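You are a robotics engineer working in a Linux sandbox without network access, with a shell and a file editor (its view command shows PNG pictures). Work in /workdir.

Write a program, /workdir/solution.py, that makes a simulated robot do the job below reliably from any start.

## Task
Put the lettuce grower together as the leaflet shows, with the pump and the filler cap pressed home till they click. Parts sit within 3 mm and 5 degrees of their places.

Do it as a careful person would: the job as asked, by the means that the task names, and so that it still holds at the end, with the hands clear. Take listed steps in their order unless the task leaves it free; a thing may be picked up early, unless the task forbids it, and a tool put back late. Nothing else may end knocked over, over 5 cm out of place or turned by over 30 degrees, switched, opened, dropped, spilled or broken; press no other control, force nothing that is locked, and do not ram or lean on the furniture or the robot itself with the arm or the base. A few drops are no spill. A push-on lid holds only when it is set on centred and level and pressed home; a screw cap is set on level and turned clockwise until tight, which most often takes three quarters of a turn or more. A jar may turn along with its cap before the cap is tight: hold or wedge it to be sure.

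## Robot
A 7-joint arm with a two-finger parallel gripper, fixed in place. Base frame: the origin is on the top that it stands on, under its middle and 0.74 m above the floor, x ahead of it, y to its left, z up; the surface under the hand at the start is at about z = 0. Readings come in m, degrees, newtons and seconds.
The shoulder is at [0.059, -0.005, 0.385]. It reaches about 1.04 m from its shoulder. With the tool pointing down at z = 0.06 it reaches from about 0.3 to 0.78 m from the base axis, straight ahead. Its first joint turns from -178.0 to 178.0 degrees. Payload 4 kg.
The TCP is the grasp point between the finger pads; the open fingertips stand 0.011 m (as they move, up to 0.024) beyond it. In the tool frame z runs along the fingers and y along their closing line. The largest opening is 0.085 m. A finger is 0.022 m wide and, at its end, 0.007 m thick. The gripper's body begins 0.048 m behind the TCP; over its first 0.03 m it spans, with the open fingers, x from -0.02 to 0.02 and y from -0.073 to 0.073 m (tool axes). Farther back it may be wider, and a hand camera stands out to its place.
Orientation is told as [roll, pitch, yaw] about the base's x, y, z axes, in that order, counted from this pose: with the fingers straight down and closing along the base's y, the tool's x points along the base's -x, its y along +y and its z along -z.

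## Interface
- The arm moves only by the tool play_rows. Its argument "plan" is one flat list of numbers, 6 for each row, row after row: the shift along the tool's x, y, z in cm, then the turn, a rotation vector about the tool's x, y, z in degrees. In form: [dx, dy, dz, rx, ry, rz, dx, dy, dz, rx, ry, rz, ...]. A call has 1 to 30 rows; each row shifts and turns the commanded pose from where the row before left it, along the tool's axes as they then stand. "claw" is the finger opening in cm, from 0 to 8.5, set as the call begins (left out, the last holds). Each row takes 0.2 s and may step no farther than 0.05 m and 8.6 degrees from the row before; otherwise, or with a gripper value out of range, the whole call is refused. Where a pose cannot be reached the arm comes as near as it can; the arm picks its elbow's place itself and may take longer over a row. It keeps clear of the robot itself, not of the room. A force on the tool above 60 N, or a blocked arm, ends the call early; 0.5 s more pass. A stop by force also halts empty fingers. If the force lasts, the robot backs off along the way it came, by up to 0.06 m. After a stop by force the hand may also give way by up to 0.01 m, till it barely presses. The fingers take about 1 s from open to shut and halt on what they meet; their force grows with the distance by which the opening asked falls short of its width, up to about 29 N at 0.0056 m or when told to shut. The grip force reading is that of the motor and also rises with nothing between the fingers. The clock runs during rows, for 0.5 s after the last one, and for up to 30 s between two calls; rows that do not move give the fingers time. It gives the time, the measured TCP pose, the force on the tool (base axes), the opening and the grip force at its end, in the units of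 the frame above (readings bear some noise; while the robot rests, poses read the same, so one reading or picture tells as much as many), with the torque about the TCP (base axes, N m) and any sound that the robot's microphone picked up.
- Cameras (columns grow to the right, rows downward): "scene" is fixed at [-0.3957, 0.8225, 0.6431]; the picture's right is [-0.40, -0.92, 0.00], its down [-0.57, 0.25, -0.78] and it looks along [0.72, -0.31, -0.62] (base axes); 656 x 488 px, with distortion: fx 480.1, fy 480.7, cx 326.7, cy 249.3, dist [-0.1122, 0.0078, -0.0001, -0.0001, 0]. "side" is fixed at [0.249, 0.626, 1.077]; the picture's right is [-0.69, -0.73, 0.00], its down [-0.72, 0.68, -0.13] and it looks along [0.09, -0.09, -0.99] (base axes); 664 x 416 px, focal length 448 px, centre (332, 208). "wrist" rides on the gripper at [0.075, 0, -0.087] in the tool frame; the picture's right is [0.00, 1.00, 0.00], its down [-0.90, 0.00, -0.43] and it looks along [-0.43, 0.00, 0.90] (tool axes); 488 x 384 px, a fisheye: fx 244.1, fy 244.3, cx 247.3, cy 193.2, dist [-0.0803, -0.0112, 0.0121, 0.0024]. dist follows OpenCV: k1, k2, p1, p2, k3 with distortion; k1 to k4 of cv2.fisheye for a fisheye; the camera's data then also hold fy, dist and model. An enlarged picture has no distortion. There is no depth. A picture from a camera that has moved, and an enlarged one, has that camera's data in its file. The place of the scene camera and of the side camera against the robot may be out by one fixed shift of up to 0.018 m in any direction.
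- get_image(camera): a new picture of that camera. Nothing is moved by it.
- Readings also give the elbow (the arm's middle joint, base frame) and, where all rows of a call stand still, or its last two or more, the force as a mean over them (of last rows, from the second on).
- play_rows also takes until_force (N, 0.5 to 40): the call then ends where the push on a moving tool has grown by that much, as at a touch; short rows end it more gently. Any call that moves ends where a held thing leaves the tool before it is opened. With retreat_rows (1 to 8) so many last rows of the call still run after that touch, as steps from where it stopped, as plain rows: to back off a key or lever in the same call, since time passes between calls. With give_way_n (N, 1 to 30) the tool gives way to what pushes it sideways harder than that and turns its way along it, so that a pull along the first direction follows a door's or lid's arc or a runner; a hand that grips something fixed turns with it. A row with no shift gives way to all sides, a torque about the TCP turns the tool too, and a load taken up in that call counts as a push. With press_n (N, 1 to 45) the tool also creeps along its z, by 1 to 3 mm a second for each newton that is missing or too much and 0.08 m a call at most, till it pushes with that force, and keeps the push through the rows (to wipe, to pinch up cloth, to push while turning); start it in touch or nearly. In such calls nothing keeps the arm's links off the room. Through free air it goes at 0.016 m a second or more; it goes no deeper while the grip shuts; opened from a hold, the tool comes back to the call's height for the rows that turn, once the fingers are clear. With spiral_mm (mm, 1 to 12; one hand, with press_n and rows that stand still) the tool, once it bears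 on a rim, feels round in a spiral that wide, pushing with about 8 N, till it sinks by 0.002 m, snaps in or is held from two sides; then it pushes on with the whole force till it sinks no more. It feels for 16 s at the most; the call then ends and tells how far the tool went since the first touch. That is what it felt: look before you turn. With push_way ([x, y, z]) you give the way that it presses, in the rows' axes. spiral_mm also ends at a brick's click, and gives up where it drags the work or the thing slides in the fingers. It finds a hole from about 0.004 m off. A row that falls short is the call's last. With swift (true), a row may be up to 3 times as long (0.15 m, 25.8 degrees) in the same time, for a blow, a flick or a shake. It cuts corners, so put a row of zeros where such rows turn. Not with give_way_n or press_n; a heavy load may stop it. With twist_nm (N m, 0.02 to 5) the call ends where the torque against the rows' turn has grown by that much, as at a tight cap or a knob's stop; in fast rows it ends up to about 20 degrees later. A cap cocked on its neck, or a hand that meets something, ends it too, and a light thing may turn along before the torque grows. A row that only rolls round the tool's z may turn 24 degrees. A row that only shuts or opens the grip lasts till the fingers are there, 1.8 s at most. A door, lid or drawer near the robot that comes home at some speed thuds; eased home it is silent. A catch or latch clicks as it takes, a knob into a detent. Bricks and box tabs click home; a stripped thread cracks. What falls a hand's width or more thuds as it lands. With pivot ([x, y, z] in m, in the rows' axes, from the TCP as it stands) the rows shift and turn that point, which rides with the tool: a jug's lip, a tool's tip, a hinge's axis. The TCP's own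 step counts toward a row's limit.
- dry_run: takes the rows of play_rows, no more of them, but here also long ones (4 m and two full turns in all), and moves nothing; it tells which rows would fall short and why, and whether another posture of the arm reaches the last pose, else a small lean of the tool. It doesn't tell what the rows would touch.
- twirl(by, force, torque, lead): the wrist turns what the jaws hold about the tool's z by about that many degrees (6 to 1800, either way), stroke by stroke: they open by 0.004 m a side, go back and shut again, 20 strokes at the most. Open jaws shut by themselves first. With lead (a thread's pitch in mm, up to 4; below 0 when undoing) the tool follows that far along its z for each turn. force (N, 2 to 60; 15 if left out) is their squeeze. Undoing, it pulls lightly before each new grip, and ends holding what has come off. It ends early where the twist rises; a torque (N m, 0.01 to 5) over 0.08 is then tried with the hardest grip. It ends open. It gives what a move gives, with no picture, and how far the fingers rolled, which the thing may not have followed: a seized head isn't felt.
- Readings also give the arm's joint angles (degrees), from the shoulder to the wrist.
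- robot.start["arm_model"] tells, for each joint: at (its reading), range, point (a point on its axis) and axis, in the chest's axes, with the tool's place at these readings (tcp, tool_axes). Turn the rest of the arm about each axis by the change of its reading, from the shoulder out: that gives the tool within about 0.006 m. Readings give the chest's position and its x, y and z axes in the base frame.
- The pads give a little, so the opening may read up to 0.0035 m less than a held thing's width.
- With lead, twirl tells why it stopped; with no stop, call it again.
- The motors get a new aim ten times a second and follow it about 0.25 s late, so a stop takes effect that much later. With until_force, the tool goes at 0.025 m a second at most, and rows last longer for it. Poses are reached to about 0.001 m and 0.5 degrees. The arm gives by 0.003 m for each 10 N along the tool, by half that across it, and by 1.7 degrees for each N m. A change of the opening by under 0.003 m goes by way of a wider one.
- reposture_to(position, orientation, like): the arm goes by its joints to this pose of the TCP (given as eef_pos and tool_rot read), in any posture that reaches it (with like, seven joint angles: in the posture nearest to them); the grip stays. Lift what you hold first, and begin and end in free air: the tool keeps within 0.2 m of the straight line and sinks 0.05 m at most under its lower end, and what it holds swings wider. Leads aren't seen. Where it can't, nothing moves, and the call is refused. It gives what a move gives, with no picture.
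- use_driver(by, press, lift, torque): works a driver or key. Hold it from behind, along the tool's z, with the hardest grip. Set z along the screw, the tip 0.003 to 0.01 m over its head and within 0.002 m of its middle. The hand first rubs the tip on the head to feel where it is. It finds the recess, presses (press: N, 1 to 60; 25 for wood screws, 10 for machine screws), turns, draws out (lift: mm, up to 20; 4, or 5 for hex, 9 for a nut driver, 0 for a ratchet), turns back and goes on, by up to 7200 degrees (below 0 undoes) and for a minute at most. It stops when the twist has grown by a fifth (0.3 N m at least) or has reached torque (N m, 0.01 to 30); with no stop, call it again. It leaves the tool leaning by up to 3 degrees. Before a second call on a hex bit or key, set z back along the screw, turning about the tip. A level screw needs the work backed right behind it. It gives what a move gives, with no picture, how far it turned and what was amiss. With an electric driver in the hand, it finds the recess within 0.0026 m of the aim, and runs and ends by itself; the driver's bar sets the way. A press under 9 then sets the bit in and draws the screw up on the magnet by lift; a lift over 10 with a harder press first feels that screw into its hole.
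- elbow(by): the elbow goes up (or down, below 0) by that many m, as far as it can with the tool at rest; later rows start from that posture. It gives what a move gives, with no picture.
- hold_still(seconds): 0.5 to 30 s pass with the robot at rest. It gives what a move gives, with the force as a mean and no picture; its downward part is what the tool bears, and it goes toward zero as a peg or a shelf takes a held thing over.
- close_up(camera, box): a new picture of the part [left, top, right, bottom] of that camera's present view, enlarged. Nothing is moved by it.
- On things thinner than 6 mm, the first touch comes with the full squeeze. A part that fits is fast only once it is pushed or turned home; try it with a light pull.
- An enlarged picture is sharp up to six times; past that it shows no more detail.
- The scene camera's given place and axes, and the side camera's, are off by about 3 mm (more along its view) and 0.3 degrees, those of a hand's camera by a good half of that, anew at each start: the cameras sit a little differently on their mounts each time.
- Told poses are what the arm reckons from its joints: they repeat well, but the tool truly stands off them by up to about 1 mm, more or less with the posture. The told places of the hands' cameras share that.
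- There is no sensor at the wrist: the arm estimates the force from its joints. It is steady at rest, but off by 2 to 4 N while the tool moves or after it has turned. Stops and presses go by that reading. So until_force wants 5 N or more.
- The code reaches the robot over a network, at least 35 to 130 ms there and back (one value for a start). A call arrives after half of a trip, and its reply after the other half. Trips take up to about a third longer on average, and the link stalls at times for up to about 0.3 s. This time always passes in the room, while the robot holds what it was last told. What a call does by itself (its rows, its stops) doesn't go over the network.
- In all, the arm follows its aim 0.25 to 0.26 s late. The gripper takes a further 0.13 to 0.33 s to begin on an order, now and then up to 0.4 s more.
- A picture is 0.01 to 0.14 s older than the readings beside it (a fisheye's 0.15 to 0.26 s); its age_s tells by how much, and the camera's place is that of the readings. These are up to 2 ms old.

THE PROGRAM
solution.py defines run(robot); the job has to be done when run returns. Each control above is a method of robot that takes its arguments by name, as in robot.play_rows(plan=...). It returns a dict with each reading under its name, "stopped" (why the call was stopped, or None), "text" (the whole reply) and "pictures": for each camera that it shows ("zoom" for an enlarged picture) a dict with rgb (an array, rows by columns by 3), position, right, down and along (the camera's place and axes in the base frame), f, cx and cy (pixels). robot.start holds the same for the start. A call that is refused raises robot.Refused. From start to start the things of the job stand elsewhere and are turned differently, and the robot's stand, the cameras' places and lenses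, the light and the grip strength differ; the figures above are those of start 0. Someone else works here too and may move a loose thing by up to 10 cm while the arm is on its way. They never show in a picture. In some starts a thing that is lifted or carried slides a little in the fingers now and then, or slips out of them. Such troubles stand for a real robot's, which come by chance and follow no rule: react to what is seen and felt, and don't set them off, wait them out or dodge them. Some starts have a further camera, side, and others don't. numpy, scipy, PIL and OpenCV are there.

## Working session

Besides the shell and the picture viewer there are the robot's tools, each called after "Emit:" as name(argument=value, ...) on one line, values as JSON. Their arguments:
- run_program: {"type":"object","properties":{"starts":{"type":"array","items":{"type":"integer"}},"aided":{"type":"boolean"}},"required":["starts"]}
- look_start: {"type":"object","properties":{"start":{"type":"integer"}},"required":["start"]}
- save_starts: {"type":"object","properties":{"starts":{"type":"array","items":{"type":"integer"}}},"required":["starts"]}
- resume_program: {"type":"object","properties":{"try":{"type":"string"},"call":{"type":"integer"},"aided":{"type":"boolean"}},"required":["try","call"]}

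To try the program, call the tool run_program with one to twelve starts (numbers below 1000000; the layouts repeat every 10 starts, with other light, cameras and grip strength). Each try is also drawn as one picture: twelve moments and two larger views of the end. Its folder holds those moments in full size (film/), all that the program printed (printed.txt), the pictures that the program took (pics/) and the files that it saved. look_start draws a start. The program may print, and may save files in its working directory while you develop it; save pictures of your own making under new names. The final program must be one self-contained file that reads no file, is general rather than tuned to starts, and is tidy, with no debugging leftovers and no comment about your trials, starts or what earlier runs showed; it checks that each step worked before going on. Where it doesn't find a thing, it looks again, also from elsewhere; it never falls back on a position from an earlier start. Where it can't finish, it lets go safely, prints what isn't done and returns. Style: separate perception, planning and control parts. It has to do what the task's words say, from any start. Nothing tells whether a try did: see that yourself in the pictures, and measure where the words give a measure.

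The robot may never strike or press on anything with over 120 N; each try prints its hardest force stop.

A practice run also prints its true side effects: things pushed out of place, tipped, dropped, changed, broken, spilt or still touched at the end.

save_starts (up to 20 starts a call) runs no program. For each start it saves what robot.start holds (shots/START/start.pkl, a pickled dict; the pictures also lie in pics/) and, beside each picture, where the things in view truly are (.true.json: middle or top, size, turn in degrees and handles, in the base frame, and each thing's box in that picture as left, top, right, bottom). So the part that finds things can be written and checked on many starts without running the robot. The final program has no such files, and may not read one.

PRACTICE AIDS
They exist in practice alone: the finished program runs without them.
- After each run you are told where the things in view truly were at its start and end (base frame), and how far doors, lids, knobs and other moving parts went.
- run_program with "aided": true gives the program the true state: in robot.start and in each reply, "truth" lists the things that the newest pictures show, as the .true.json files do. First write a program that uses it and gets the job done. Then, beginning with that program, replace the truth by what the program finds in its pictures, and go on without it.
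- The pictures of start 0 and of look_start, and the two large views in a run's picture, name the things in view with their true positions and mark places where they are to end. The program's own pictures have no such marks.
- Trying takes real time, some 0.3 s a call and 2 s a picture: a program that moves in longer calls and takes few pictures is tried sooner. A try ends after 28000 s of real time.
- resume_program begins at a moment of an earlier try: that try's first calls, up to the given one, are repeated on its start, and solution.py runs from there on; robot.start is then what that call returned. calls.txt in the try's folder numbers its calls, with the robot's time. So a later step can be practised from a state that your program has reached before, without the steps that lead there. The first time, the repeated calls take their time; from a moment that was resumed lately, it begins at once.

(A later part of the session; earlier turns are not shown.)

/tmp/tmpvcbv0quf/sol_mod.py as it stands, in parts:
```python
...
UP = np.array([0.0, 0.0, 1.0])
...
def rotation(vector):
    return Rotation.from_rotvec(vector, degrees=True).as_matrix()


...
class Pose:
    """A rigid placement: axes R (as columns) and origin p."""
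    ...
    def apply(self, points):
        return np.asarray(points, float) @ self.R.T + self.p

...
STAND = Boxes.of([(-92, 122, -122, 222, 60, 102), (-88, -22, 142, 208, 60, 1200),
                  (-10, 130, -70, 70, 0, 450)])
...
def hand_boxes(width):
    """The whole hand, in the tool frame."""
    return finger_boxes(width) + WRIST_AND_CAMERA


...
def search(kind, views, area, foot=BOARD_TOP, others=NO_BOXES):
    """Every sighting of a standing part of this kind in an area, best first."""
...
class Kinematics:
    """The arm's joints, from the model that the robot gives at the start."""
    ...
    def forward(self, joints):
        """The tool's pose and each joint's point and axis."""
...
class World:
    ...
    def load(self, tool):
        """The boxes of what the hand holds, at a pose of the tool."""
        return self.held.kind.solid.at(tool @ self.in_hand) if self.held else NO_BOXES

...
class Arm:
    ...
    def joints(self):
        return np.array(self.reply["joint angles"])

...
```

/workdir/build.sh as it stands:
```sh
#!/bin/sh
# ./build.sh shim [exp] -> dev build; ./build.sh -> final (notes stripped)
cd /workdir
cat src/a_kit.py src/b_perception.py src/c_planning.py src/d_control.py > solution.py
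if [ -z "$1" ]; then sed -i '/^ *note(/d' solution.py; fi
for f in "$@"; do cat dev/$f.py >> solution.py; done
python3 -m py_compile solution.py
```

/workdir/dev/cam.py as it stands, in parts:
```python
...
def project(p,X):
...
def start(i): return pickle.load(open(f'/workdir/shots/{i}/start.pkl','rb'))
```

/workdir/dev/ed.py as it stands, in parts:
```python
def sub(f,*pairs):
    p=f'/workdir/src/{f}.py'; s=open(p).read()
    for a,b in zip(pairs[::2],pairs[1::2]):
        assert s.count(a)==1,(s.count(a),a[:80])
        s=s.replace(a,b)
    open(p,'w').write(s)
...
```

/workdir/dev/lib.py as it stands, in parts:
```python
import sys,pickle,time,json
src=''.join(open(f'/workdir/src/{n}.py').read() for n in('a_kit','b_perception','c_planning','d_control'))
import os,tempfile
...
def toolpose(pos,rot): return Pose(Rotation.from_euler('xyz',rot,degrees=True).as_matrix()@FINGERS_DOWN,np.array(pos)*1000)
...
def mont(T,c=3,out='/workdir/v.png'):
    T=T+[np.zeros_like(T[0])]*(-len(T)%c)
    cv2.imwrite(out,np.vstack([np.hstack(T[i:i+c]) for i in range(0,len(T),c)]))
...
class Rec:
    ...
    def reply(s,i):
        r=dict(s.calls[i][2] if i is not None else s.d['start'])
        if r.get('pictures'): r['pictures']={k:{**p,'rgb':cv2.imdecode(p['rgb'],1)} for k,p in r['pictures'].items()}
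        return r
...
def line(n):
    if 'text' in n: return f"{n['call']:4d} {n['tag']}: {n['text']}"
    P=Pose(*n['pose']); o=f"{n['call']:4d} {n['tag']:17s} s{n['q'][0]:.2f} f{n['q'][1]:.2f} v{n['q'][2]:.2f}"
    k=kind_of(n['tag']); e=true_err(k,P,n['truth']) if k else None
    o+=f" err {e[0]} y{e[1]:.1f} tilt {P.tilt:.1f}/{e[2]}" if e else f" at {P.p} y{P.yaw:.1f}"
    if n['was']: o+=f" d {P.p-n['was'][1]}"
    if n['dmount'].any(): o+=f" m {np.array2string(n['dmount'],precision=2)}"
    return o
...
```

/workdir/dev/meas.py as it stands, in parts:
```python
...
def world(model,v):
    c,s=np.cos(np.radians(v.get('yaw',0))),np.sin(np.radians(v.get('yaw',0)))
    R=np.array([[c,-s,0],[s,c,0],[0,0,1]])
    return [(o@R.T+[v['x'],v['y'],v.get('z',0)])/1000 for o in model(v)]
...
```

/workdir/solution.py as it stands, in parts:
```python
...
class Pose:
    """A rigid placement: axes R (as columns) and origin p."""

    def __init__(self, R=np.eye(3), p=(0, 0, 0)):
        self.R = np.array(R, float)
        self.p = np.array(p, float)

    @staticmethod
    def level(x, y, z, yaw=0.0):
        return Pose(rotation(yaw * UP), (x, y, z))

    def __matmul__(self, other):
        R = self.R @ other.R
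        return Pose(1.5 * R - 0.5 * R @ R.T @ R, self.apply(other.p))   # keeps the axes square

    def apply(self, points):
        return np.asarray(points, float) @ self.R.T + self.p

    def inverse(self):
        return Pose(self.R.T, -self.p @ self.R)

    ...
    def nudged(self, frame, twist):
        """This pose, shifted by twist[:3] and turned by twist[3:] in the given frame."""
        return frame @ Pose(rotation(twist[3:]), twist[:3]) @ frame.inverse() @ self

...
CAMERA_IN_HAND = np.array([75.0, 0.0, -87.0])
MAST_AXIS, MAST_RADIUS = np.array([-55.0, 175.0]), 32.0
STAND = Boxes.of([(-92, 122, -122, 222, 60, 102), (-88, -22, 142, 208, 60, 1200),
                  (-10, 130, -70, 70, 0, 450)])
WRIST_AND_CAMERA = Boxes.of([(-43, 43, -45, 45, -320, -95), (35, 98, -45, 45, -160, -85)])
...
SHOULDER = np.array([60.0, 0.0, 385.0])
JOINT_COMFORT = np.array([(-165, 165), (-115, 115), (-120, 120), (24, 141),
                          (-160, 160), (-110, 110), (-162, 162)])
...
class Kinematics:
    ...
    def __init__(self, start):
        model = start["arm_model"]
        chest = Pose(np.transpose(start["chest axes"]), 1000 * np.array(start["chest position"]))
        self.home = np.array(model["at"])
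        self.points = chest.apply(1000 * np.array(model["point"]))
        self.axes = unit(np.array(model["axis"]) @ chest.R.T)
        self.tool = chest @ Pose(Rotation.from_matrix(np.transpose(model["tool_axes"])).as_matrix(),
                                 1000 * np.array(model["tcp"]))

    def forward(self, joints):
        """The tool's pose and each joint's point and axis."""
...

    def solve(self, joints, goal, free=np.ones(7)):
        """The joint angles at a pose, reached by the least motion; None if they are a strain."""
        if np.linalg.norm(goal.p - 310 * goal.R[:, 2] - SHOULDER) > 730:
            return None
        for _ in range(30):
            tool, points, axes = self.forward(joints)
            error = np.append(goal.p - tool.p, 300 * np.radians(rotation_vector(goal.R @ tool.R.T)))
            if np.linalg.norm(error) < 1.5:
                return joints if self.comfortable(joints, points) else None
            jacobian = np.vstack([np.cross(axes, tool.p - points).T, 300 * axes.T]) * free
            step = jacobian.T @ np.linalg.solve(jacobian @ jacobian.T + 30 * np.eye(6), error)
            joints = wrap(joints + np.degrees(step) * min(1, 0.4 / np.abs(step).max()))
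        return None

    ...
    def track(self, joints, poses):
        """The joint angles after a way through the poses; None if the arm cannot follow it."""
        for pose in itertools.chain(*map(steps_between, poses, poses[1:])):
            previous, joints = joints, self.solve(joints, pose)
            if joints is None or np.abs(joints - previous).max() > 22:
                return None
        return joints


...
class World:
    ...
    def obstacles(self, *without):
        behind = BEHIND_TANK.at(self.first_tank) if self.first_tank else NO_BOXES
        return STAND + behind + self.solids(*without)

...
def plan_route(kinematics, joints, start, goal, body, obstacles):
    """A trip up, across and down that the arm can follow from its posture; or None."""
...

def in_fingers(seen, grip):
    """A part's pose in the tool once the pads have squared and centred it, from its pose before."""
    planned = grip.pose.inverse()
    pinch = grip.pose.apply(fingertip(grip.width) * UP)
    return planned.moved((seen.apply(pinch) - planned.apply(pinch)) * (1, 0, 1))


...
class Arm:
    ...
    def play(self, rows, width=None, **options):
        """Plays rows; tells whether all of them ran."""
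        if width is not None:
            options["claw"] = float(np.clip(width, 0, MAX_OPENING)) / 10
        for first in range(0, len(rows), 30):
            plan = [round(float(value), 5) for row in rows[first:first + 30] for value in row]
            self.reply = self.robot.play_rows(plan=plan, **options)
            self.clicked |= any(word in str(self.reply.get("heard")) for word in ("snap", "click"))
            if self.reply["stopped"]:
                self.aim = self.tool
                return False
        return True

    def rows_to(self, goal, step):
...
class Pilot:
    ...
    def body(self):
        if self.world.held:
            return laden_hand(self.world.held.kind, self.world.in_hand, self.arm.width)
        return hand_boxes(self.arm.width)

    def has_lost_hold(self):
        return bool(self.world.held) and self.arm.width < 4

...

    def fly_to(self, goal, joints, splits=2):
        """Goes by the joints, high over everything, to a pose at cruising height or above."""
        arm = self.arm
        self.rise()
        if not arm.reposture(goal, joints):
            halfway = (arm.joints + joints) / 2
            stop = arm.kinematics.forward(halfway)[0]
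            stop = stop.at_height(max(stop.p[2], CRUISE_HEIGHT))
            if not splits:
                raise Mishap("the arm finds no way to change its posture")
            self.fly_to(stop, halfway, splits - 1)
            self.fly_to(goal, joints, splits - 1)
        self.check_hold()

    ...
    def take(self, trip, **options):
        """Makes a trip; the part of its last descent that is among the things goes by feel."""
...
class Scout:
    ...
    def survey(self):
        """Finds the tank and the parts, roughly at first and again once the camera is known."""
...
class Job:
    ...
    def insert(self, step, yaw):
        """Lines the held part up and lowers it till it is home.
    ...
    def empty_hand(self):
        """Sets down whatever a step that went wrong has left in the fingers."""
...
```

View /workdir/v.png

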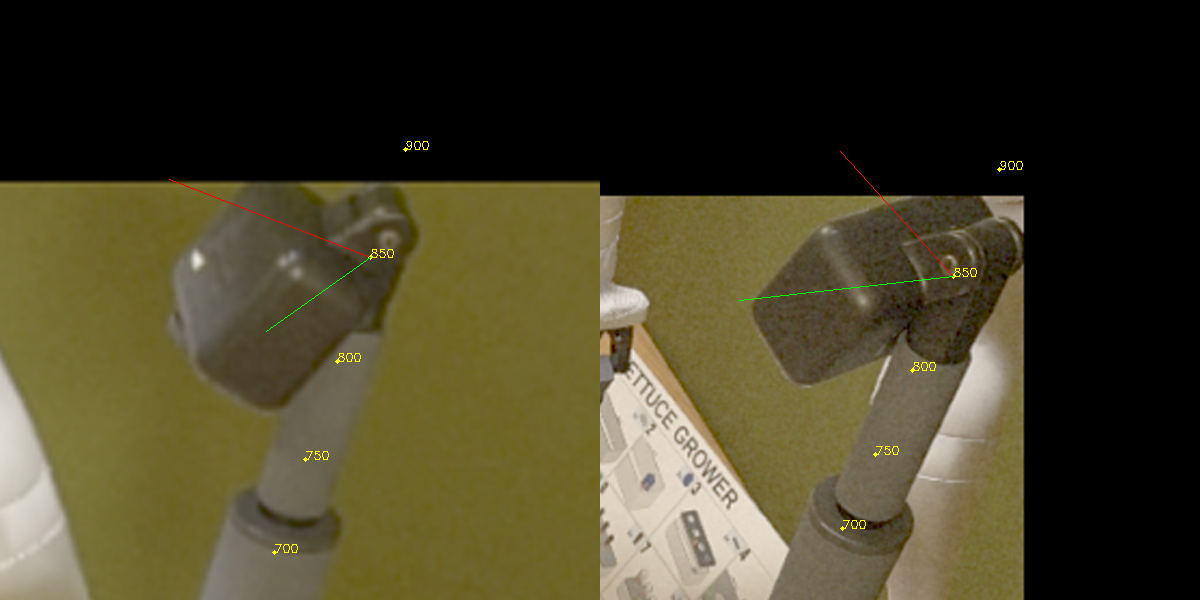

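```bash
cd /workdir/dev; cat > mast8.py <<'E'
from lib import *
import cam,glob
T=[]
for f in ('/workdir/runs/054_start1092/pics/000_scene.json','/workdir/shots/4/pics/000_scene.json'):
    p=json.load(open(f)); p={k:(np.array(v) if isinstance(v,list) else v) for k,v in p.items()}
    im=cv2.imread(f[:-5]+'.png'); im=np.clip((im/255.)**.45*255,0,255).astype(np.uint8)
    c0=np.array([-.03,.175,.82]); c=cam.project(p,c0); k=600/(0.3*p['f']/np.linalg.norm(c0-p['position']))
    im=cv2.warpAffine(im,np.array([[k,0,-c[0]*k+300],[0,k,-c[1]*k+300]]),(600,600),flags=cv2.INTER_CUBIC)
    P=lambda X:tuple(((cam.project(p,np.array(X)/1000)-c)*k+300).astype(int).tolist())
    a=[float(x) for x in sys.argv[1:]]
    H=Pose(rotation(a[7]*UP)@rotation([0,a[3],0]),a[:3]); h=np.array(a[4:7])
    S_=np.array(list(itertools.product((-1,1),repeat=3)))
    for s in S_:
        for t in S_:
            if (s!=t).sum()==1: cv2.line(im,P(H.apply(s*h)),P(H.apply(t*h)),(0,255,255))
    T.append(im)
mont(T,2)
E
python3 mast8.py -15 175 825 45 28 82 26 0
cat > mast9.py <<'E'
from lib import *
import cam
rows=pickle.load(open('/tmp/joints.pkl','rb'))
K=Kinematics(cam.start(0))
def dist(j):
    t,P,A=K.forward(np.array(j))
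    L=np.vstack([np.linspace(P[a],P[b],12) for a,b in((1,3),(3,5),(5,6))])
    near=np.clip(L,(-15,120,825),(-15,230,825))
    return np.linalg.norm(L-near,axis=1).min(),P
out=[(*dist(r[3]),r) for r in rows]
out.sort(key=lambda o:o[0])
seen=set()
for d,P,r in out:
    key=(tuple(np.round(np.array(r[5])*1000/40)),r[7][:5],round(r[3][2]/10))
    if key in seen and 'near' not in r[7]: continue
    seen.add(key); print(f'{d:.0f}',r[:2],np.array(r[3])[:4],P[3],np.array(r[5])*1000,r[7][:5])
    if d>150: break
E
python3 mast9.py | head -70
```

```text
89 ('016_start22', -1) [ 95.8  26.9 -13.2  87.9] [ 46.3 188.6 760.7] [-59.5 455.9 323.6] start
96 ('016_start22', 2) [ 91.7  26.2 -19.6  84.8] [ 60.2 183.9 763.3] [-59.1 456.1 350.2] None
96 ('058_start24121', 59) [ 85.3  14.5   3.6 100.5] [ 73.9 104.9 792. ] [111.5 388.3 349.9] stopp
97 ('048_start69', -1) [92.9 27.4 -8.3 87.2] [ 55.6 192.8 758.8] [-10.4 471.4 320.2] start
97 ('058_start30127', 9) [ 85.   11.5  -4.1 104.4] [ 72.6  82.6 797.2] [ 69.8 365.2 350.4] None
99 ('022_start21', 7) [ 83.1  11.1  -6.1 105. ] [ 75.   79.1 797.8] [ 70.4 362.6 350.2] None
101 ('030_start40', 321) [ 80.3  10.8 -13.4 105.9] [ 78.5  75.3 798.3] [ 50.  356.8 349.9] None
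102 ('058_start24121', -1) [87.4 22.7 -5.  87. ] [ 72.6 161.4 773.2] [ 51.8 457.1 358.5] start
102 ('030_start34', 537) [ 89.8  29.2 -35.7  84.5] [ 67.2 202.  753.9] [-117.8  436.2  348.7] None
102 ('058_start24121', 1) [87.2 22.7 -5.2 86.9] [ 73.2 161.3 773.2] [ 52.3 457.2 359. ] stopp
103 ('058_start24121', 5) [87.  22.7 -5.4 86.9] [ 73.8 161.3 773.2] [ 52.3 457.2 359. ] stopp
103 ('058_start24121', 9) [86.7 22.5 -5.9 86.7] [ 74.5 159.8 773.8] [ 52.3 457.3 361.3] stopp
104 ('058_start24121', 47) [83.5 18.2 11.1 95.5] [ 80.4 131.1 784.1] [167.6 407.8 349.6] stopp
104 ('031_start41', 271) [157.   22.6  25.2  90.4] [-88.8  69.5 772.2] [-284.2  290.5  350.2] None
104 ('024_start22', 1) [ 87.9  26.9 -25.6  84.9] [ 72.8 187.5 761.3] [-58.9 454.5 350. ] None
106 ('031_start41', 302) [157.9  22.6  23.8  90.2] [-89.8  67.1 772.2] [-292.   280.1  350.2] None
108 ('058_start24121', 13) [86.4 24.7 -4.8 70.8] [ 76.3 174.6 767.3] [ 64.4 486.6 428.4] None
108 ('048_start73', 7) [ 76.3  12.4 -15.  103.8] [ 86.4  84.8 796.1] [ 68.5 367.2 350.8] None
108 ('055_start9100', -1) [89.9 29.2 -7.3 80.4] [ 65.7 204.5 752.5] [ 20.4 498.1 339. ] start
109 ('048_start69', 9) [91.3 31.  -6.8 75.2] [ 60.4 216.1 745.9] [ 11.6 514.9 350.7] None
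110 ('048_start64', 318) [ 75.1  13.7 -22.5 103.7] [ 90.6  92.5 794.1] [-16.7 372.1 350.6] None
110 ('031_start42', 305) [ 77.7  15.3  -7.5 137.4] [ 88.7 106.5 790.8] [305.8 248.2 294.8] None
110 ('058_start24121', 23) [82.3 20.2 14.4 93. ] [ 85.1 144.7 779.1] [193.8 412.2 349. ] stopp
110 ('050_start65', 7) [ 78.5  22.  -34.7  94.4] [ 97.1 149.8 776.3] [-37.8 407.8 349.6] None
111 ('058_start24121', 35) [82.6 21.  17.7 91.8] [ 85.1 150.6 776.9] [209.2 415.6 349.9] stopp
112 ('037_start49', 64) [90.4 31.1 -9.3 66.9] [ 63.8 216.5 745.6] [  8.4 523.6 394.9] None
113 ('024_start22', 2) [ 96.4  38.3 -68.   69.6] [ 40.7 255.6 718.6] [-249.5  375.3  430.2] None
114 ('031_start41', 269) [155.2  25.4  23.4  86. ] [-103.4   81.9  763.8] [-298.5  303.1  349.7] None
114 ('023_start21', 150) [ 85.8  27.4 -19.6  82.9] [ 79.7 190.8 759.3] [ -9.8 476.3 350.6] None
114 ('048_start75', -1) [ 76.4  16.6 -15.1  92.9] [ 93.3 113.9 788.5] [ 75.2 417.3 377.7] start
117 ('030_start40', 319) [ 72.2  12.   -5.7 103.9] [ 91.6  81.  796.5] [143.5 361.1 350.1] None
117 ('031_start42', 293) [ 79.8  21.2  -6.4 122.5] [ 92.1 148.1 777.3] [308.4 334.1 306.3] None
118 ('030_start34', 499) [ 67.9  18.5 -44.4 101.1] [115.3 117.1 785.2] [-19.7 371.2 349.7] None
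119 ('020_start29', -1) [79.4 21.4 -6.9 86.9] [ 93.3 149.2 776.8] [104.3 448.  369.8] start
119 ('048_start65', 1) [ 81.7  25.1 -12.7  70.5] [ 91.  174.5 766.4] [ 64.6 486.4 429.9] None
120 ('021_start27', 285) [ 75.9  17.6  35.4 139.4] [ 98.  125.2 784.7] [362.3 184.5 225.9] None
120 ('031_start41', 275) [149.4  -3.4 -10.4 120.9] [ 85.3  -8.6 804.7] [-176.8   81.9  350.1] None
121 ('031_start41', 273) [161.4  24.4   0.7  85.8] [-103.1   60.5  767.9] [-384.3  152.7  350.1] None
121 ('030_start34', 567) [ 82.   25.4 -25.3 127.2] [ 90.6 175.4 766. ] [ -4.5 310.6 188.9] None
121 ('031_start42', 308) [ 80.   23.2  -7.  123. ] [ 93.9 161.6 771.8] [306.1 333.5 293.7] None
121 ('030_start34', 498) [ 66.4  19.4 -47.1 101. ] [121.  121.1 783.2] [-19.8 372.9 349.1] None
122 ('021_start27', 286) [ 76.   18.4  35.9 139.6] [ 99.2 130.7 782.8] [362.3 184.1 222.4] stopp
122 ('021_start26', 279) [-28.7  -3.6 -54.6 138.2] [ 28.3   8.1 804.3] [358.5  98.4 298.2] None
123 ('051_start79', 90) [ 76.8  24.3 -33.1  90.8] [105.  164.  769.7] [-14.3 433.  349.7] None
123 ('021_start27', 284) [ 73.6   6.2  29.  133.7] [ 79.5  44.8 802.7] [361.8 185.1 284.9] None
124 ('019_start24', 41) [ 45.4   5.3 -40.5 113.5] [ 89.3  19.9 804.1] [ 94.3 298.3 350. ] None
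124 ('058_start26123', -1) [74.7 19.2 -3.2 91.8] [101.5 131.7 782.3] [155.5 420.6 360.4] start
127 ('020_start21', 356) [ 66.   13.4 -21.5 103.3] [104.   84.6 794.6] [101.5 369.4 349.8] None
127 ('048_start69', 291) [ 80.4  26.2  -6.3 124.6] [ 96.1 181.6 762.6] [305.7 333.2 269.1] stopp
128 ('048_start69', 1) [ 78.3  25.6 -18.5  70.5] [102.  175.1 765.1] [ 64.8 486.1 430. ] None
129 ('037_start49', 24) [ 64.   12.8 -24.7 114.3] [105.   78.8 795.7] [308.6 333.  394. ] None
129 ('044_start52', -1) [81.5 27.9 -9.5 96.4] [ 94.3 193.  757.1] [ 74.2 454.2 272.9] start
129 ('032_start43', 47) [ 64.1  14.2 -29.8 103.2] [109.3  87.3 793.4] [ 70.  367.8 350.5] None
129 ('031_start41', 281) [ 89.7  38.3 -69.   88.4] [ 70.7 256.1 718.7] [-224.6  348.1  350.3] None
129 ('031_start41', 282) [ 87.7  37.6 -67.2  88.1] [ 79.3 251.5 721.7] [-209.4  360.6  350. ] None
130 ('019_start20', 279) [ 67.4  15.8 -18.9 137.5] [108.5 101.7 790.2] [307.2 249.1 293.9] None
130 ('050_start65', 3) [ 66.4  18.3 -38.3 100.6] [117.5 114.9 785.5] [-21.2 356.6 350.1] None
130 ('021_start30', 1) [79.  25.7 -4.4 83.8] [ 99.9 177.6 764.1] [126.5 473.5 349.8] None
130 ('058_start26123', 319) [-28.5  -2.1 -55.1 137.5] [ 37.9   2.7 805. ] [363.1  98.4 297.3] None
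130 ('021_start27', 288) [ 69.6   4.4  24.2 132.1] [ 77.6  30.6 804.1] [362.5 185.2 297.1] None
130 ('037_start49', 47) [ 62.2   8.5 -12.3 129.1] [ 93.2  51.2 801.1] [303.5 245.7 309.2] None
131 ('030_start34', 419) [89.8 35.8 28.4 70.1] [ 66.8 248.5 724.3] [201.7 524.2 347.5] None
132 ('021_start30', -1) [79.2 26.7 -4.1 85.9] [100.5 184.3 760.9] [126.4 473.9 332. ] start
133 ('048_start73', 306) [-16.3  -2.4 -44.  137.8] [ 36.8  -0.7 804.9] [360.3  98.  297.9] None
134 ('016_start22', 19) [ 83.1  31.7 -21.3  76.2] [ 92.  216.8 744. ] [ 10.3 508.2 350.4] None
136 ('037_start49', 17) [ 65.6  16.9 -23.7 118.5] [114.8 106.7 788.1] [308.6 332.7 353.8] None
136 ('044_start50', -1) [69.9 19.7 -4.8 88.7] [113.5 130.9 781.1] [184.4 421.7 372.3] start
137 ('021_start27', 279) [ 67.9   2.6  22.6 130.4] [ 73.4  17.7 805. ] [364.5 181.9 310.4] None
138 ('023_start21', 146) [ 81.3  30.9  -6.7 111.2] [ 97.8 212.1 746.2] [ 86.3 406.8 189.9] None
138 ('058_start28125', 296) [ -0.9  -2.6 -28.3 138. ] [ 37.7  -5.8 804.9] [361.4  96.7 299.2] NoneException ignored on flushing sys.stdout:
BrokenPipeError: [Errno 32] Broken pipe
```

View /workdir/v.png

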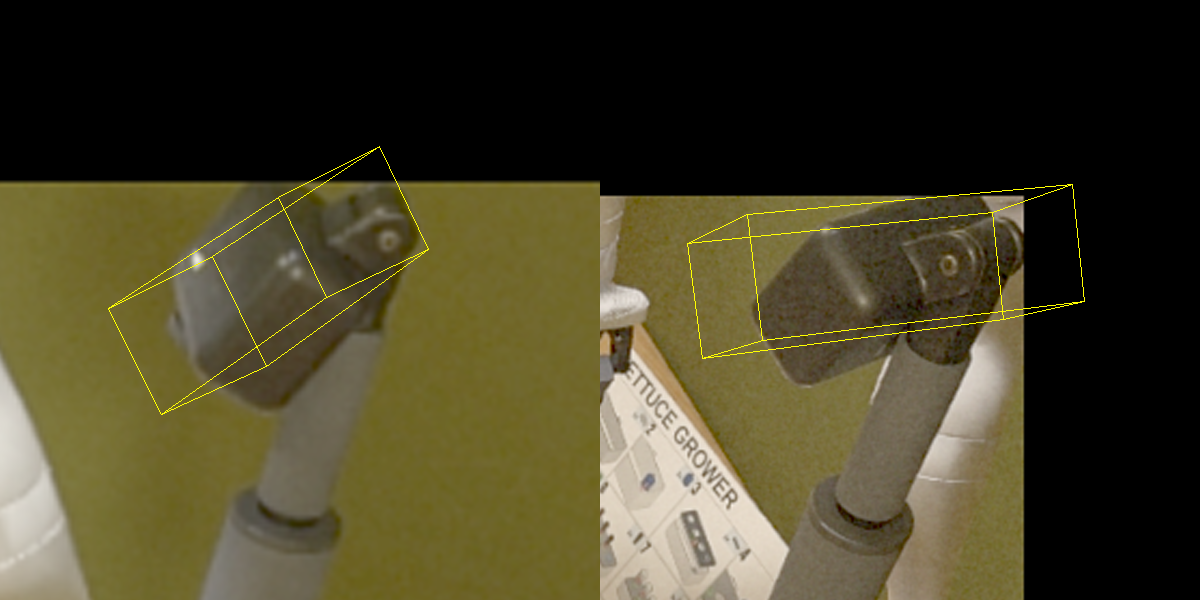

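```bash
cd /workdir; cp final_v4.py solution.py; cat dev/ed.py; python3 - <<'E'
import sys; sys.path.insert(0,'dev')
from ed import *
sub('a_kit','''MAST_AXIS, MAST_RADIUS = np.array([-55.0, 175.0]), 32.0
''','''MAST_AXIS, MAST_RADIUS = np.array([-55.0, 175.0]), 32.0
MAST_HEAD = np.array([(-15.0, 130.0, 825.0), (-15.0, 220.0, 825.0)])    # the ends of its middle line
''')
sub('c_planning','''                                 1000 * np.array(model["tcp"]))
''','''                                 1000 * np.array(model["tcp"]))
        self.berth = 128.0      # how far the links keep from the head on top of the mast
''','''    def solve(self, joints, goal, free=np.ones(7)):
''','''    def solve(self, joints, goal, free=np.ones(7), least_leeway=0.0):
''','''                return joints if self.comfortable(joints, points) else None
''','''                easy = ((joints > JOINT_COMFORT[:, 0]) & (joints < JOINT_COMFORT[:, 1])).all()
                return joints if easy and self.leeway(joints) > least_leeway else None
''','''    @staticmethod
    def comfortable(joints, points):
        links = np.vstack([np.linspace(points[a], points[b], 12) for a, b in ((1, 3), (3, 5), (5, 6))])
        off_mast = np.linalg.norm(links[:, :2] - MAST_AXIS, axis=1).min() - MAST_RADIUS
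        return off_mast > 72 and ((joints > JOINT_COMFORT[:, 0]) & (joints < JOINT_COMFORT[:, 1])).all()
''','''    def leeway(self, joints):
        """How much nearer the links may come to the mast and its head; below 0 if they are too near."""
        points = self.forward(joints)[1]
        links = np.vstack([np.linspace(points[a], points[b], 12) for a, b in ((1, 3), (3, 5), (5, 6))])
        off_mast = np.linalg.norm(links[:, :2] - MAST_AXIS, axis=1).min() - MAST_RADIUS
        off_head = np.linalg.norm(links - np.clip(links, *MAST_HEAD), axis=1).min()
        return min(off_mast - 72, off_head - self.berth)
''','''        for pose in itertools.chain(*map(steps_between, poses, poses[1:])):
            previous, joints = joints, self.solve(joints, pose)
''','''        least = min(0, self.leeway(joints) - 2)
        for pose in itertools.chain(*map(steps_between, poses, poses[1:])):
            previous, joints = joints, self.solve(joints, pose, least_leeway=least)
''','''def in_fingers(seen, grip):
''','''def plan_swing(kinematics, joints, start, body, obstacles):
    """A trip round the base that takes the arm well clear of the mast; or None."""
    for turn in sorted(range(-50, 51, 10), key=abs):
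        goal = start.nudged(Pose(p=SHOULDER), (0, 0, 0, 0, 0, turn))
        trip = plan_route(kinematics, joints, start, goal, body, obstacles)
        if trip and kinematics.leeway(trip.end_joints) > 10:
            return trip
    return None


def in_fingers(seen, grip):
''')
sub('d_control','''            if self.reply["stopped"]:
                self.aim = self.tool
                return False
''','''            if self.reply["stopped"]:
                self.kinematics.berth += 12 * ("robot's body" in self.reply["stopped"])
                self.aim = self.tool
                return False
''','''    def fly_to(self, goal, joints, splits=2):
''','''    def shun_mast(self):
        arm = self.arm
        trip = arm.kinematics.leeway(arm.joints) < 0 and plan_swing(
            arm.kinematics, arm.joints, arm.aim, self.body(), self.world.obstacles())
        if trip:
            self.take(trip)

    def fly_to(self, goal, joints, splits=2):
''','''        if self.world.held:
            self.empty_hand()
        elif not self.world.surveyed:
            self.scout.survey()
''','''        if self.world.held:
            return self.empty_hand()
        self.pilot.shun_mast()
        if not self.world.surveyed:
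            self.scout.survey()
''')
E
cat dev/plan_test.py | head -60
```

```text
def sub(f,*pairs):
    p=f'/workdir/src/{f}.py'; s=open(p).read()
    for a,b in zip(pairs[::2],pairs[1::2]):
        assert s.count(a)==1,(s.count(a),a[:80])
        s=s.replace(a,b)
    open(p,'w').write(s)
def block(f,start,end,new):
    p=f'/workdir/src/{f}.py'; s=open(p).read(); assert s.count(start)==1,(s.count(start),start)
    i=s.index(start); j=s.index(end,i+len(start)) if end else len(s)
    open(p,'w').write(s[:i]+new+s[j:])
from lib import *
def world_for(dx,dy):
    w=World(); L=lambda x,y,yaw=180:Pose.level(x+dx,y+dy,12,yaw); w.tank=w.first_tank=L(322,408)
    w.parts=[Part(DECK,L(88,448,-90)),Part(HOOD,L(-92.5,453,-90)),Part(PUMP,L(217,548,0)),Part(CAP,L(297,548,0)),Part(POST,L(687,553))]
    w.parts+=[Part(DOME,L(x,553,0)) for x in(402,487,572)]+[Part(POD,L(x,443,0)) for x in(517,597,677)]+[Part(BASKET,L(x,353,0)) for x in(522,602,682)]
    return w
K=Kinematics(pickle.load(open('/workdir/shots/0/start.pkl','rb')))
def lean(t): return np.degrees(np.arctan2(-t.R[2,0],-t.R[2,2]))
def play(w,part,seat,J,tool):
    kind=part.kind; t=time.time()
    plan=plan_fetch(K,w,part,seat,J,tool,50)
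    if not plan: raise Mishap("none")
    h,trip=plan
    pick,place=h.pick,h.place; J1=K.track(trip.end_joints,[trip.legs[-1][-1],pick]); over=place.moved(aiming_height(kind)*UP)
    c=plan_route(K,J1,pick,over,laden_hand(kind,h.grip.pose.inverse(),h.grip.width),w.obstacles(part)); J2=K.track(c.end_joints,[over,place])
    part.pose=place@h.grip.pose.inverse(); tool=place.moved(hover_height(kind)*UP)
    return h,K.track(J2,[place,tool]),tool,f"[yaw {pick.yaw:4.0f}>{place.yaw:4.0f} lean {lean(pick):3.0f}>{lean(place):3.0f} {'st' if trip.station else '  '} to {part.pose.p.round()} t{part.pose.tilt:.0f} {time.time()-t:.1f}s]"
if __name__=='__main__':
  for off in((0,0),(50,-150)):
    w=world_for(*off); tool=Pose(hand_axes(-10),(322+off[0],408+off[1],215)); J=K.posture(tool,-40)
    for step in leaflet_steps():
        part=min(w.loose(step.kind),key=lambda p:p.pose.apart(w.tank)[0])
        h,J,tool,txt=play(w,part,w.tank@step.seat,J,tool); part.step=step; print(f'{step.kind.name:10s}',txt)
```

```bash
cd /workdir/dev; python3 plan_test.py; cat > t_swing.py <<'E'
from lib import *
import cam
rows=pickle.load(open('/tmp/joints.pkl','rb'))
K=Kinematics(cam.start(0)); seen=set()
for r in rows:
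    if r[7]=='start' and tuple(r[3]) not in seen:
        seen.add(tuple(r[3])); j=np.array(r[3]); l=K.leeway(j)
        if l<0:
            T=toolpose(r[5],r[6]); t=time.time(); trip=plan_swing(K,j,T,hand_boxes(85),STAND)
            print(r[0],j,f'{l:.0f}',trip and (trip.end_joints,round(K.leeway(trip.end_joints)),trip.legs[-1][-1].p),f'{time.time()-t:.1f}')
E
python3 t_swing.py
```

```text
pump       [yaw   -0>   0 lean  -0> -0    to [224. 408.  20.] t0 0.2s]
deck       [yaw   90>  -0 lean  -0> -0    to [322. 408.  82.] t0 0.1s]
filler cap [yaw   -0>   0 lean  -0> -0    to [217. 408.  94.] t0 0.3s]
basket     [yaw   -0>   0 lean  -0> -0    to [280. 408.  54.] t0 0.8s]
basket     [yaw   -0>   0 lean  -0> -0    to [350. 408.  54.] t0 0.7s]
basket     [yaw   -0>   0 lean  10> 10    to [420. 408.  54.] t0 0.8s]
pod        [yaw   -0>   0 lean  -0> -0    to [280. 408.  58.] t0 0.8s]
pod        [yaw   -0>   0 lean  -0> -0    to [350. 408.  58.] t0 0.8s]
pod        [yaw   -0>   0 lean  18> 18    to [420. 408.  58.] t0 0.8s]
dome       [yaw   -0>   0 lean  -0> -0    to [280. 408.  97.] t0 0.8s]
dome       [yaw   -0>   0 lean  -0> -0    to [350. 408.  97.] t0 0.7s]
dome       [yaw   15>  15 lean  10> 10    to [420. 408.  97.] t0 0.7s]
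post       [yaw   -0>  -0 lean  45> 45    to [322. 333.  32.] t0 0.9s]
hood       [yaw   -0> -90 lean  -0> -0    to [322. 408. 231.] t0 0.1s]
pump       [yaw   -0>   0 lean  -0> -0    to [274. 258.  20.] t0 0.2s]
deck       [yaw   90>  -0 lean  -0> -0    to [372. 258.  82.] t0 0.3s]
filler cap [yaw   -0>   0 lean  -0> -0    to [267. 258.  94.] t0 0.4s]
basket     [yaw   -0>   0 lean  -0> -0    to [330. 258.  54.] t0 0.8s]
basket     [yaw   -0>   0 lean  -0> -0    to [400. 258.  54.] t0 0.7s]
basket     [yaw   -0>   0 lean  -0> -0    to [470. 258.  54.] t0 0.7s]
pod        [yaw   -0>   0 lean  -0> -0    to [330. 258.  58.] t0 0.8s]
pod        [yaw   -0>   0 lean  -0> -0    to [400. 258.  58.] t0 0.8s]
pod        [yaw   -0>   0 lean  10> 10    to [470. 258.  58.] t0 0.7s]
dome       [yaw   -0>   0 lean  -0> -0    to [330. 258.  97.] t0 0.8s]
dome       [yaw   -0>   0 lean  -0> -0    to [400. 258.  97.] t0 0.8s]
dome       [yaw   -0>   0 lean  -0> -0    to [470. 258.  97.] t0 0.7s]
post       [yaw   -0>  -0 lean  25> 25    to [372. 183.  32.] t0 0.1s]
hood       [yaw   -0> -90 lean -10>-10    to [372. 258. 231.] t0 0.2s]
016_start22 [ 95.8  26.9 -13.2  87.9   6.5  65.9  69.7] -39 (array([72.7, 26.1, -2.7, 88.4,  1.3, 65.6, 74.3]), 21, array([184.5, 454.6, 323.6])) 0.0
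020_start29 [79.4 21.4 -6.9 86.9  2.6 71.9 93.4] -9 (array([64.8, 21. ,  1. , 87.2, -0.5, 71.8, 96.2]), 24, array([254.9, 405.8, 369.8])) 0.0
048_start69 [92.9 27.4 -8.3 87.2  4.2 65.8 78. ] -31 (array([69.7, 26.8,  2.2, 87.7, -1.1, 65.6, 82.6]), 32, array([234.7, 443.4, 320.2])) 0.0
048_start75 [ 76.4  16.6 -15.1  92.9   4.7  69.9  84.2] -13 (array([62.8, 15.9, -6.6, 93.3,  2.1, 69.7, 86.8]), 12, array([217. , 386.9, 377.7])) 0.0
051_start76 [ 74.9  20.7  -4.1  89.    1.5  70.4 100.9] -0 (array([ 67.7,  20.4,  -0.1,  89.2,   0. ,  70.4, 102.3]), 15, array([226.3, 411.3, 364. ])) 0.0
055_start9100 [89.9 29.2 -7.3 80.4  3.8 70.6 82.5] -20 (array([74. , 28.8, -0.6, 80.7,  0.3, 70.5, 85.4]), 25, array([193.1, 481.6, 339. ])) 0.0
058_start24121 [87.4 22.7 -5.  87.   2.  70.4 87.4] -26 (array([65.4, 22.3,  6.6, 87.4, -2.7, 70.4, 91.6]), 27, array([281.4, 400. , 358.5])) 0.0
058_start26123 [ 74.7  19.2  -3.2  91.8   1.1  69.  101.9] -4 (array([ 67.7,  19. ,   0.9,  92. ,  -0.3,  69. , 103.3]), 11, array([227.1, 397.6, 360.4])) 0.0
```

```bash
cd /workdir; ./build.sh shim
```

```text
(no output)
```

Emit:
run_program(starts=[24121,22,69,9100,75,28125])

```text
start 24121: the program ran to its end; ended at 617 s after 379 calls; force stops 0; side effects: none; picture: runs/060_start24121/film.png
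truly, at the start (base frame, m): grow deck middle [0.138, 0.298, 0.027], turned -90.0 degrees; net basket middle [0.572, 0.203, 0.04], turned -180.0 degrees; seed pod middle [0.567, 0.293, 0.043], turned -180.0 degrees; clear dome middle [0.452, 0.403, 0.031], turned -180.0 degrees; net basket middle [0.652, 0.203, 0.04], turned -180.0 degrees; seed pod middle [0.647, 0.293, 0.043], turned -180.0 degrees; clear dome middle [0.537, 0.403, 0.031], turned -180.0 degrees; net basket middle [0.732, 0.203, 0.04], turned -180.0 degrees; seed pod middle [0.727, 0.293, 0.043], turned -180.0 degrees; clear dome middle [0.622, 0.403, 0.031], turned -180.0 degrees; lamp post middle [0.737, 0.403, 0.122], turned -180.0 degrees; lamp hood middle [-0.012, 0.303, 0.024], turned -90.0 degrees; water pump middle [0.267, 0.398, 0.036], turned -180.0 degrees; filler cap middle [0.347, 0.398, 0.02], turned -180.0 degrees
truly, at the end (base frame, m): grow deck middle [0.371, 0.258, 0.097], turned 180.0 degrees; net basket middle [0.329, 0.258, 0.082], turned -175.0 degrees; seed pod middle [0.328, 0.257, 0.089], turned -180.0 degrees; clear dome middle [0.329, 0.258, 0.116], turned -180.0 degrees; net basket middle [0.398, 0.258, 0.082], turned 180.0 degrees; seed pod middle [0.397, 0.258, 0.089], turned -168.0 degrees; clear dome middle [0.398, 0.258, 0.116], turned -180.0 degrees; net basket middle [0.47, 0.258, 0.082], turned -168.0 degrees; seed pod middle [0.469, 0.259, 0.089], turned -180.0 degrees; clear dome middle [0.47, 0.258, 0.116], turned -180.0 degrees; lamp post middle [0.371, 0.185, 0.142], turned 180.0 degrees; lamp hood middle [0.371, 0.23, 0.242], turned -180.0 degrees; water pump middle [0.274, 0.258, 0.044], turned -180.0 degrees; filler cap middle [0.266, 0.258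, 0.102], turned 180.0 degrees; grower tank middle [0.372, 0.245, 0.051], turned 180.0 degrees; grower board middle [0.362, 0.303, 0.019], turned -180.0 degrees
137 Setback with the basket: the basket has left the fingers
199 Setback with the pod: the pod has left the fingers
The grower is put together.

start 22: the program ran to its end; ended at 529 s after 322 calls; force stops 0; side effects: none; picture: runs/060_start22/film.png
truly, at the start (base frame, m): grow deck middle [0.088, 0.448, 0.027], turned -90.0 degrees; net basket middle [0.522, 0.353, 0.04], turned -180.0 degrees; seed pod middle [0.517, 0.443, 0.043], turned -180.0 degrees; clear dome middle [0.402, 0.553, 0.031], turned -180.0 degrees; net basket middle [0.602, 0.353, 0.04], turned -180.0 degrees; seed pod middle [0.597, 0.443, 0.043], turned -180.0 degrees; clear dome middle [0.487, 0.553, 0.031], turned -180.0 degrees; net basket middle [0.682, 0.353, 0.04], turned -180.0 degrees; seed pod middle [0.677, 0.443, 0.043], turned -180.0 degrees; clear dome middle [0.572, 0.553, 0.031], turned -180.0 degrees; lamp post middle [0.687, 0.553, 0.122], turned -180.0 degrees; lamp hood middle [-0.061, 0.453, 0.024], turned -90.0 degrees; water pump middle [0.217, 0.548, 0.036], turned -180.0 degrees; filler cap middle [0.297, 0.548, 0.02], turned -180.0 degrees
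truly, at the end (base frame, m): grow deck middle [0.322, 0.408, 0.097], turned 180.0 degrees; net basket middle [0.28, 0.407, 0.082], turned 179.0 degrees; seed pod middle [0.28, 0.408, 0.089], turned 180.0 degrees; clear dome middle [0.28, 0.407, 0.116], turned 179.0 degrees; net basket middle [0.349, 0.407, 0.082], turned -180.0 degrees; seed pod middle [0.348, 0.406, 0.089], turned 180.0 degrees; clear dome middle [0.349, 0.407, 0.116], turned -180.0 degrees; net basket middle [0.421, 0.408, 0.082], turned -180.0 degrees; seed pod middle [0.42, 0.406, 0.089], turned -178.0 degrees; clear dome middle [0.421, 0.408, 0.116], turned -180.0 degrees; lamp post middle [0.322, 0.334, 0.142], turned -180.0 degrees; lamp hood middle [0.321, 0.379, 0.242], turned -180.0 degrees; water pump middle [0.224, 0.408, 0.044], turned -180.0 degrees; filler cap middle [0.217, 0.408, 0.102], turned -180.0 degrees; grower tank middle [0.322, 0.395, 0.051], turned -180.0 degrees; grower board middle [0.312, 0.453, 0.019], turned -180.0 degrees
The grower is put together.

start 69: the program ran to its end; ended at 528 s after 326 calls; force stops 0; side effects: none; picture: runs/060_start69/film.png
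truly, at the start (base frame, m): grow deck middle [0.088, 0.448, 0.027], turned -90.0 degrees; net basket middle [0.522, 0.353, 0.04], turned -180.0 degrees; seed pod middle [0.517, 0.443, 0.043], turned -180.0 degrees; clear dome middle [0.402, 0.553, 0.031], turned -180.0 degrees; net basket middle [0.602, 0.353, 0.04], turned -180.0 degrees; seed pod middle [0.597, 0.443, 0.043], turned -180.0 degrees; clear dome middle [0.487, 0.553, 0.031], turned -180.0 degrees; net basket middle [0.682, 0.353, 0.04], turned -180.0 degrees; seed pod middle [0.677, 0.443, 0.043], turned -180.0 degrees; clear dome middle [0.572, 0.553, 0.031], turned -180.0 degrees; lamp post middle [0.687, 0.553, 0.122], turned -180.0 degrees; lamp hood middle [-0.061, 0.453, 0.024], turned -90.0 degrees; water pump middle [0.217, 0.548, 0.036], turned -180.0 degrees; filler cap middle [0.297, 0.548, 0.02], turned -180.0 degrees; grower tank middle [0.322, 0.395, 0.051], turned -180.0 degrees
truly, at the end (base frame, m): grow deck middle [0.322, 0.407, 0.097], turned 180.0 degrees; net basket middle [0.28, 0.407, 0.082], turned 180.0 degrees; seed pod middle [0.28, 0.409, 0.089], turned -180.0 degrees; clear dome middle [0.28, 0.407, 0.116], turned 180.0 degrees; net basket middle [0.349, 0.407, 0.082], turned 180.0 degrees; seed pod middle [0.35, 0.407, 0.089], turned 180.0 degrees; clear dome middle [0.349, 0.407, 0.116], turned 179.0 degrees; net basket middle [0.42, 0.408, 0.082], turned -180.0 degrees; seed pod middle [0.419, 0.409, 0.089], turned 180.0 degrees; clear dome middle [0.42, 0.408, 0.116], turned -180.0 degrees; lamp post middle [0.322, 0.334, 0.142], turned -180.0 degrees; lamp hood middle [0.322, 0.379, 0.242], turned -180.0 degrees; water pump middle [0.224, 0.408, 0.044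], turned -180.0 degrees; filler cap middle [0.217, 0.408, 0.102], turned -180.0 degrees; grower tank middle [0.322, 0.395, 0.051], turned -180.0 degrees; grower board middle [0.312, 0.453, 0.019], turned -180.0 degrees
The grower is put together.

start 9100: the program ran to its end; ended at 547 s after 347 calls; force stops 0; side effects: none; picture: runs/060_start9100/film.png
truly, at the start (base frame, m): grow deck middle [0.088, 0.448, 0.027], turned -90.0 degrees; net basket middle [0.522, 0.353, 0.04], turned -180.0 degrees; seed pod middle [0.517, 0.443, 0.043], turned -180.0 degrees; clear dome middle [0.402, 0.553, 0.031], turned -180.0 degrees; net basket middle [0.602, 0.353, 0.04], turned -180.0 degrees; seed pod middle [0.597, 0.443, 0.043], turned -180.0 degrees; clear dome middle [0.487, 0.553, 0.031], turned -180.0 degrees; net basket middle [0.682, 0.353, 0.04], turned -180.0 degrees; seed pod middle [0.677, 0.443, 0.043], turned -180.0 degrees; clear dome middle [0.572, 0.553, 0.031], turned -180.0 degrees; lamp post middle [0.687, 0.553, 0.122], turned -180.0 degrees; lamp hood middle [-0.061, 0.453, 0.024], turned -90.0 degrees; water pump middle [0.217, 0.548, 0.036], turned -180.0 degrees; filler cap middle [0.297, 0.548, 0.02], turned -180.0 degrees; grower tank middle [0.322, 0.395, 0.051], turned -180.0 degrees; grower board middle [0.312, 0.453, 0.019], turned -180.0 degrees
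truly, at the end (base frame, m): grow deck middle [0.322, 0.409, 0.097], turned 180.0 degrees; net basket middle [0.281, 0.409, 0.082], turned -168.0 degrees; seed pod middle [0.28, 0.41, 0.089], turned -180.0 degrees; clear dome middle [0.281, 0.408, 0.116], turned 180.0 degrees; net basket middle [0.351, 0.408, 0.082], turned -180.0 degrees; seed pod middle [0.35, 0.409, 0.089], turned -180.0 degrees; clear dome middle [0.351, 0.408, 0.116], turned -173.0 degrees; net basket middle [0.421, 0.408, 0.082], turned -180.0 degrees; seed pod middle [0.42, 0.407, 0.089], turned -179.0 degrees; clear dome middle [0.422, 0.408, 0.116], turned -179.0 degrees; lamp post middle [0.322, 0.334, 0.142], turned 180.0 degrees; lamp hood middle [0.322, 0.379, 0.242], turned 180.0 degrees; water pump middle [0.224, 0.408, 0.044], turned 179.0 degrees; filler cap middle [0.217, 0.409, 0.102], turned -180.0 degrees; grower tank middle [0.322, 0.395, 0.051], turned 180.0 degrees; grower board middle [0.312, 0.453, 0.019], turned 180.0 degrees
98 Setback with the basket: the basket has left the fingers
The grower is put together.

start 75: the program ran to its end; ended at 591 s after 355 calls; force stops 0; side effects: none; picture: runs/060_start75/film.png
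truly, at the start (base frame, m): grow deck middle [0.138, 0.298, 0.027], turned -90.0 degrees; net basket middle [0.572, 0.203, 0.04], turned -180.0 degrees; seed pod middle [0.567, 0.293, 0.043], turned -180.0 degrees; clear dome middle [0.452, 0.403, 0.031], turned -180.0 degrees; net basket middle [0.652, 0.203, 0.04], turned -180.0 degrees; seed pod middle [0.647, 0.293, 0.043], turned -180.0 degrees; clear dome middle [0.537, 0.403, 0.031], turned -180.0 degrees; net basket middle [0.732, 0.203, 0.04], turned -180.0 degrees; seed pod middle [0.727, 0.293, 0.043], turned -180.0 degrees; clear dome middle [0.622, 0.403, 0.031], turned -180.0 degrees; lamp post middle [0.737, 0.403, 0.122], turned -180.0 degrees; lamp hood middle [-0.012, 0.303, 0.024], turned -90.0 degrees; water pump middle [0.267, 0.398, 0.036], turned -180.0 degrees; filler cap middle [0.347, 0.398, 0.02], turned -180.0 degrees
truly, at the end (base frame, m): grow deck middle [0.371, 0.258, 0.097], turned -180.0 degrees; net basket middle [0.329, 0.258, 0.082], turned 180.0 degrees; seed pod middle [0.33, 0.257, 0.089], turned 180.0 degrees; clear dome middle [0.329, 0.258, 0.116], turned 180.0 degrees; net basket middle [0.399, 0.259, 0.082], turned -180.0 degrees; seed pod middle [0.398, 0.258, 0.089], turned -180.0 degrees; clear dome middle [0.399, 0.259, 0.116], turned 180.0 degrees; net basket middle [0.47, 0.258, 0.082], turned -151.0 degrees; seed pod middle [0.47, 0.259, 0.089], turned -180.0 degrees; clear dome middle [0.471, 0.258, 0.116], turned -179.0 degrees; lamp post middle [0.372, 0.184, 0.142], turned -180.0 degrees; lamp hood middle [0.371, 0.229, 0.242], turned -180.0 degrees; water pump middle [0.274, 0.258, 0.044], turned -180.0 degrees; filler cap middle [0.266, 0.258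, 0.102], turned -180.0 degrees; grower tank middle [0.372, 0.245, 0.051], turned -180.0 degrees; grower board middle [0.362, 0.303, 0.019], turned -180.0 degrees
142 Setback with the basket: the basket has left the fingers
The grower is put together.

start 28125: the program ran to its end; ended at 547 s after 327 calls; force stops 0; side effects: none; picture: runs/060_start28125/film.png
truly, at the start (base frame, m): grow deck middle [0.138, 0.298, 0.027], turned -90.0 degrees; net basket middle [0.572, 0.203, 0.04], turned -180.0 degrees; seed pod middle [0.567, 0.293, 0.043], turned -180.0 degrees; clear dome middle [0.452, 0.403, 0.031], turned -180.0 degrees; net basket middle [0.652, 0.203, 0.04], turned -180.0 degrees; seed pod middle [0.647, 0.293, 0.043], turned -180.0 degrees; clear dome middle [0.537, 0.403, 0.031], turned -180.0 degrees; net basket middle [0.732, 0.203, 0.04], turned -180.0 degrees; seed pod middle [0.727, 0.293, 0.043], turned -180.0 degrees; clear dome middle [0.622, 0.403, 0.031], turned -180.0 degrees; lamp post middle [0.737, 0.403, 0.122], turned -180.0 degrees; lamp hood middle [-0.012, 0.303, 0.024], turned -90.0 degrees; water pump middle [0.267, 0.398, 0.036], turned -180.0 degrees; filler cap middle [0.347, 0.398, 0.02], turned -180.0 degrees; grower leaflet middle [0.463, -0.058, 0.133], turned 177.0 degrees; grower tank middle [0.372, 0.245, 0.051], turned -180.0 degrees
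truly, at the end (base frame, m): grow deck middle [0.371, 0.258, 0.097], turned -180.0 degrees; net basket middle [0.33, 0.257, 0.082], turned 179.0 degrees; seed pod middle [0.329, 0.257, 0.089], turned 180.0 degrees; clear dome middle [0.329, 0.257, 0.116], turned 180.0 degrees; net basket middle [0.399, 0.257, 0.082], turned -179.0 degrees; seed pod middle [0.398, 0.257, 0.089], turned 180.0 degrees; clear dome middle [0.399, 0.258, 0.116], turned -180.0 degrees; net basket middle [0.47, 0.258, 0.082], turned -179.0 degrees; seed pod middle [0.469, 0.257, 0.089], turned 180.0 degrees; clear dome middle [0.47, 0.257, 0.116], turned -179.0 degrees; lamp post middle [0.372, 0.184, 0.142], turned -180.0 degrees; lamp hood middle [0.371, 0.229, 0.242], turned -180.0 degrees; water pump middle [0.274, 0.258, 0.044], turned -180.0 degrees; filler cap middle [0.266, 0.258, 0.102], turned -180.0 degrees; grower tank middle [0.372, 0.245, 0.051], turned -180.0 degrees; grower board middle [0.362, 0.303, 0.019], turned -180.0 degrees
The grower is put together.
```

```bash
cd /workdir/dev; cat > t_events.py <<'E'
from lib import *
import glob,re,cam,collections
K=Kinematics(cam.start(0))
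for f in sorted(glob.glob(f'/workdir/runs/{sys.argv[1]}*/rec.pkl')):
    d=pickle.load(open(f,'rb')); L=[]; C=collections.Counter()
    for i,(n,kw,rep) in enumerate(d['calls']):
        t=rep.get('text',''); C[n]+=1
        m=re.search(r'[^\n]*(leant|near the rob|blocked|limit)[^\n]*',t)
        if m: print('  ',i,n,np.array(rep['joint angles']),np.array(rep['eef_pos'])*1000,m.group(0)[:70])
        if 'joint angles' in rep: L.append((round(K.leeway(np.array(rep['joint angles']))),i))
    print(f.split('/')[-2],sorted(L)[:4],C['reposture_to'],'heard',collections.Counter(str(c[2].get('heard')) for c in d['calls'] if c[2].get('heard')))
E
python3 t_events.py 060
```

```text
060_start22 [(4, 10), (4, 12), (5, 11), (11, 295)] 1 heard Counter({'snap': 2})
060_start24121 [(17, 349), (25, 12), (28, 10), (29, 11)] 2 heard Counter({'snap': 2})
060_start28125 [(14, 301), (14, 302), (23, 9), (37, 310)] 1 heard Counter({'snap': 2})
060_start69 [(6, 10), (7, 11), (7, 12), (11, 0)] 1 heard Counter({'snap': 2})
060_start75 [(-63, 327), (-44, 328), (-5, 324), (5, 2)] 3 heard Counter({'snap': 2, 'thud': 1})
060_start9100 [(7, 10), (7, 12), (8, 11), (11, 320)] 1 heard Counter({'snap': 2})
```

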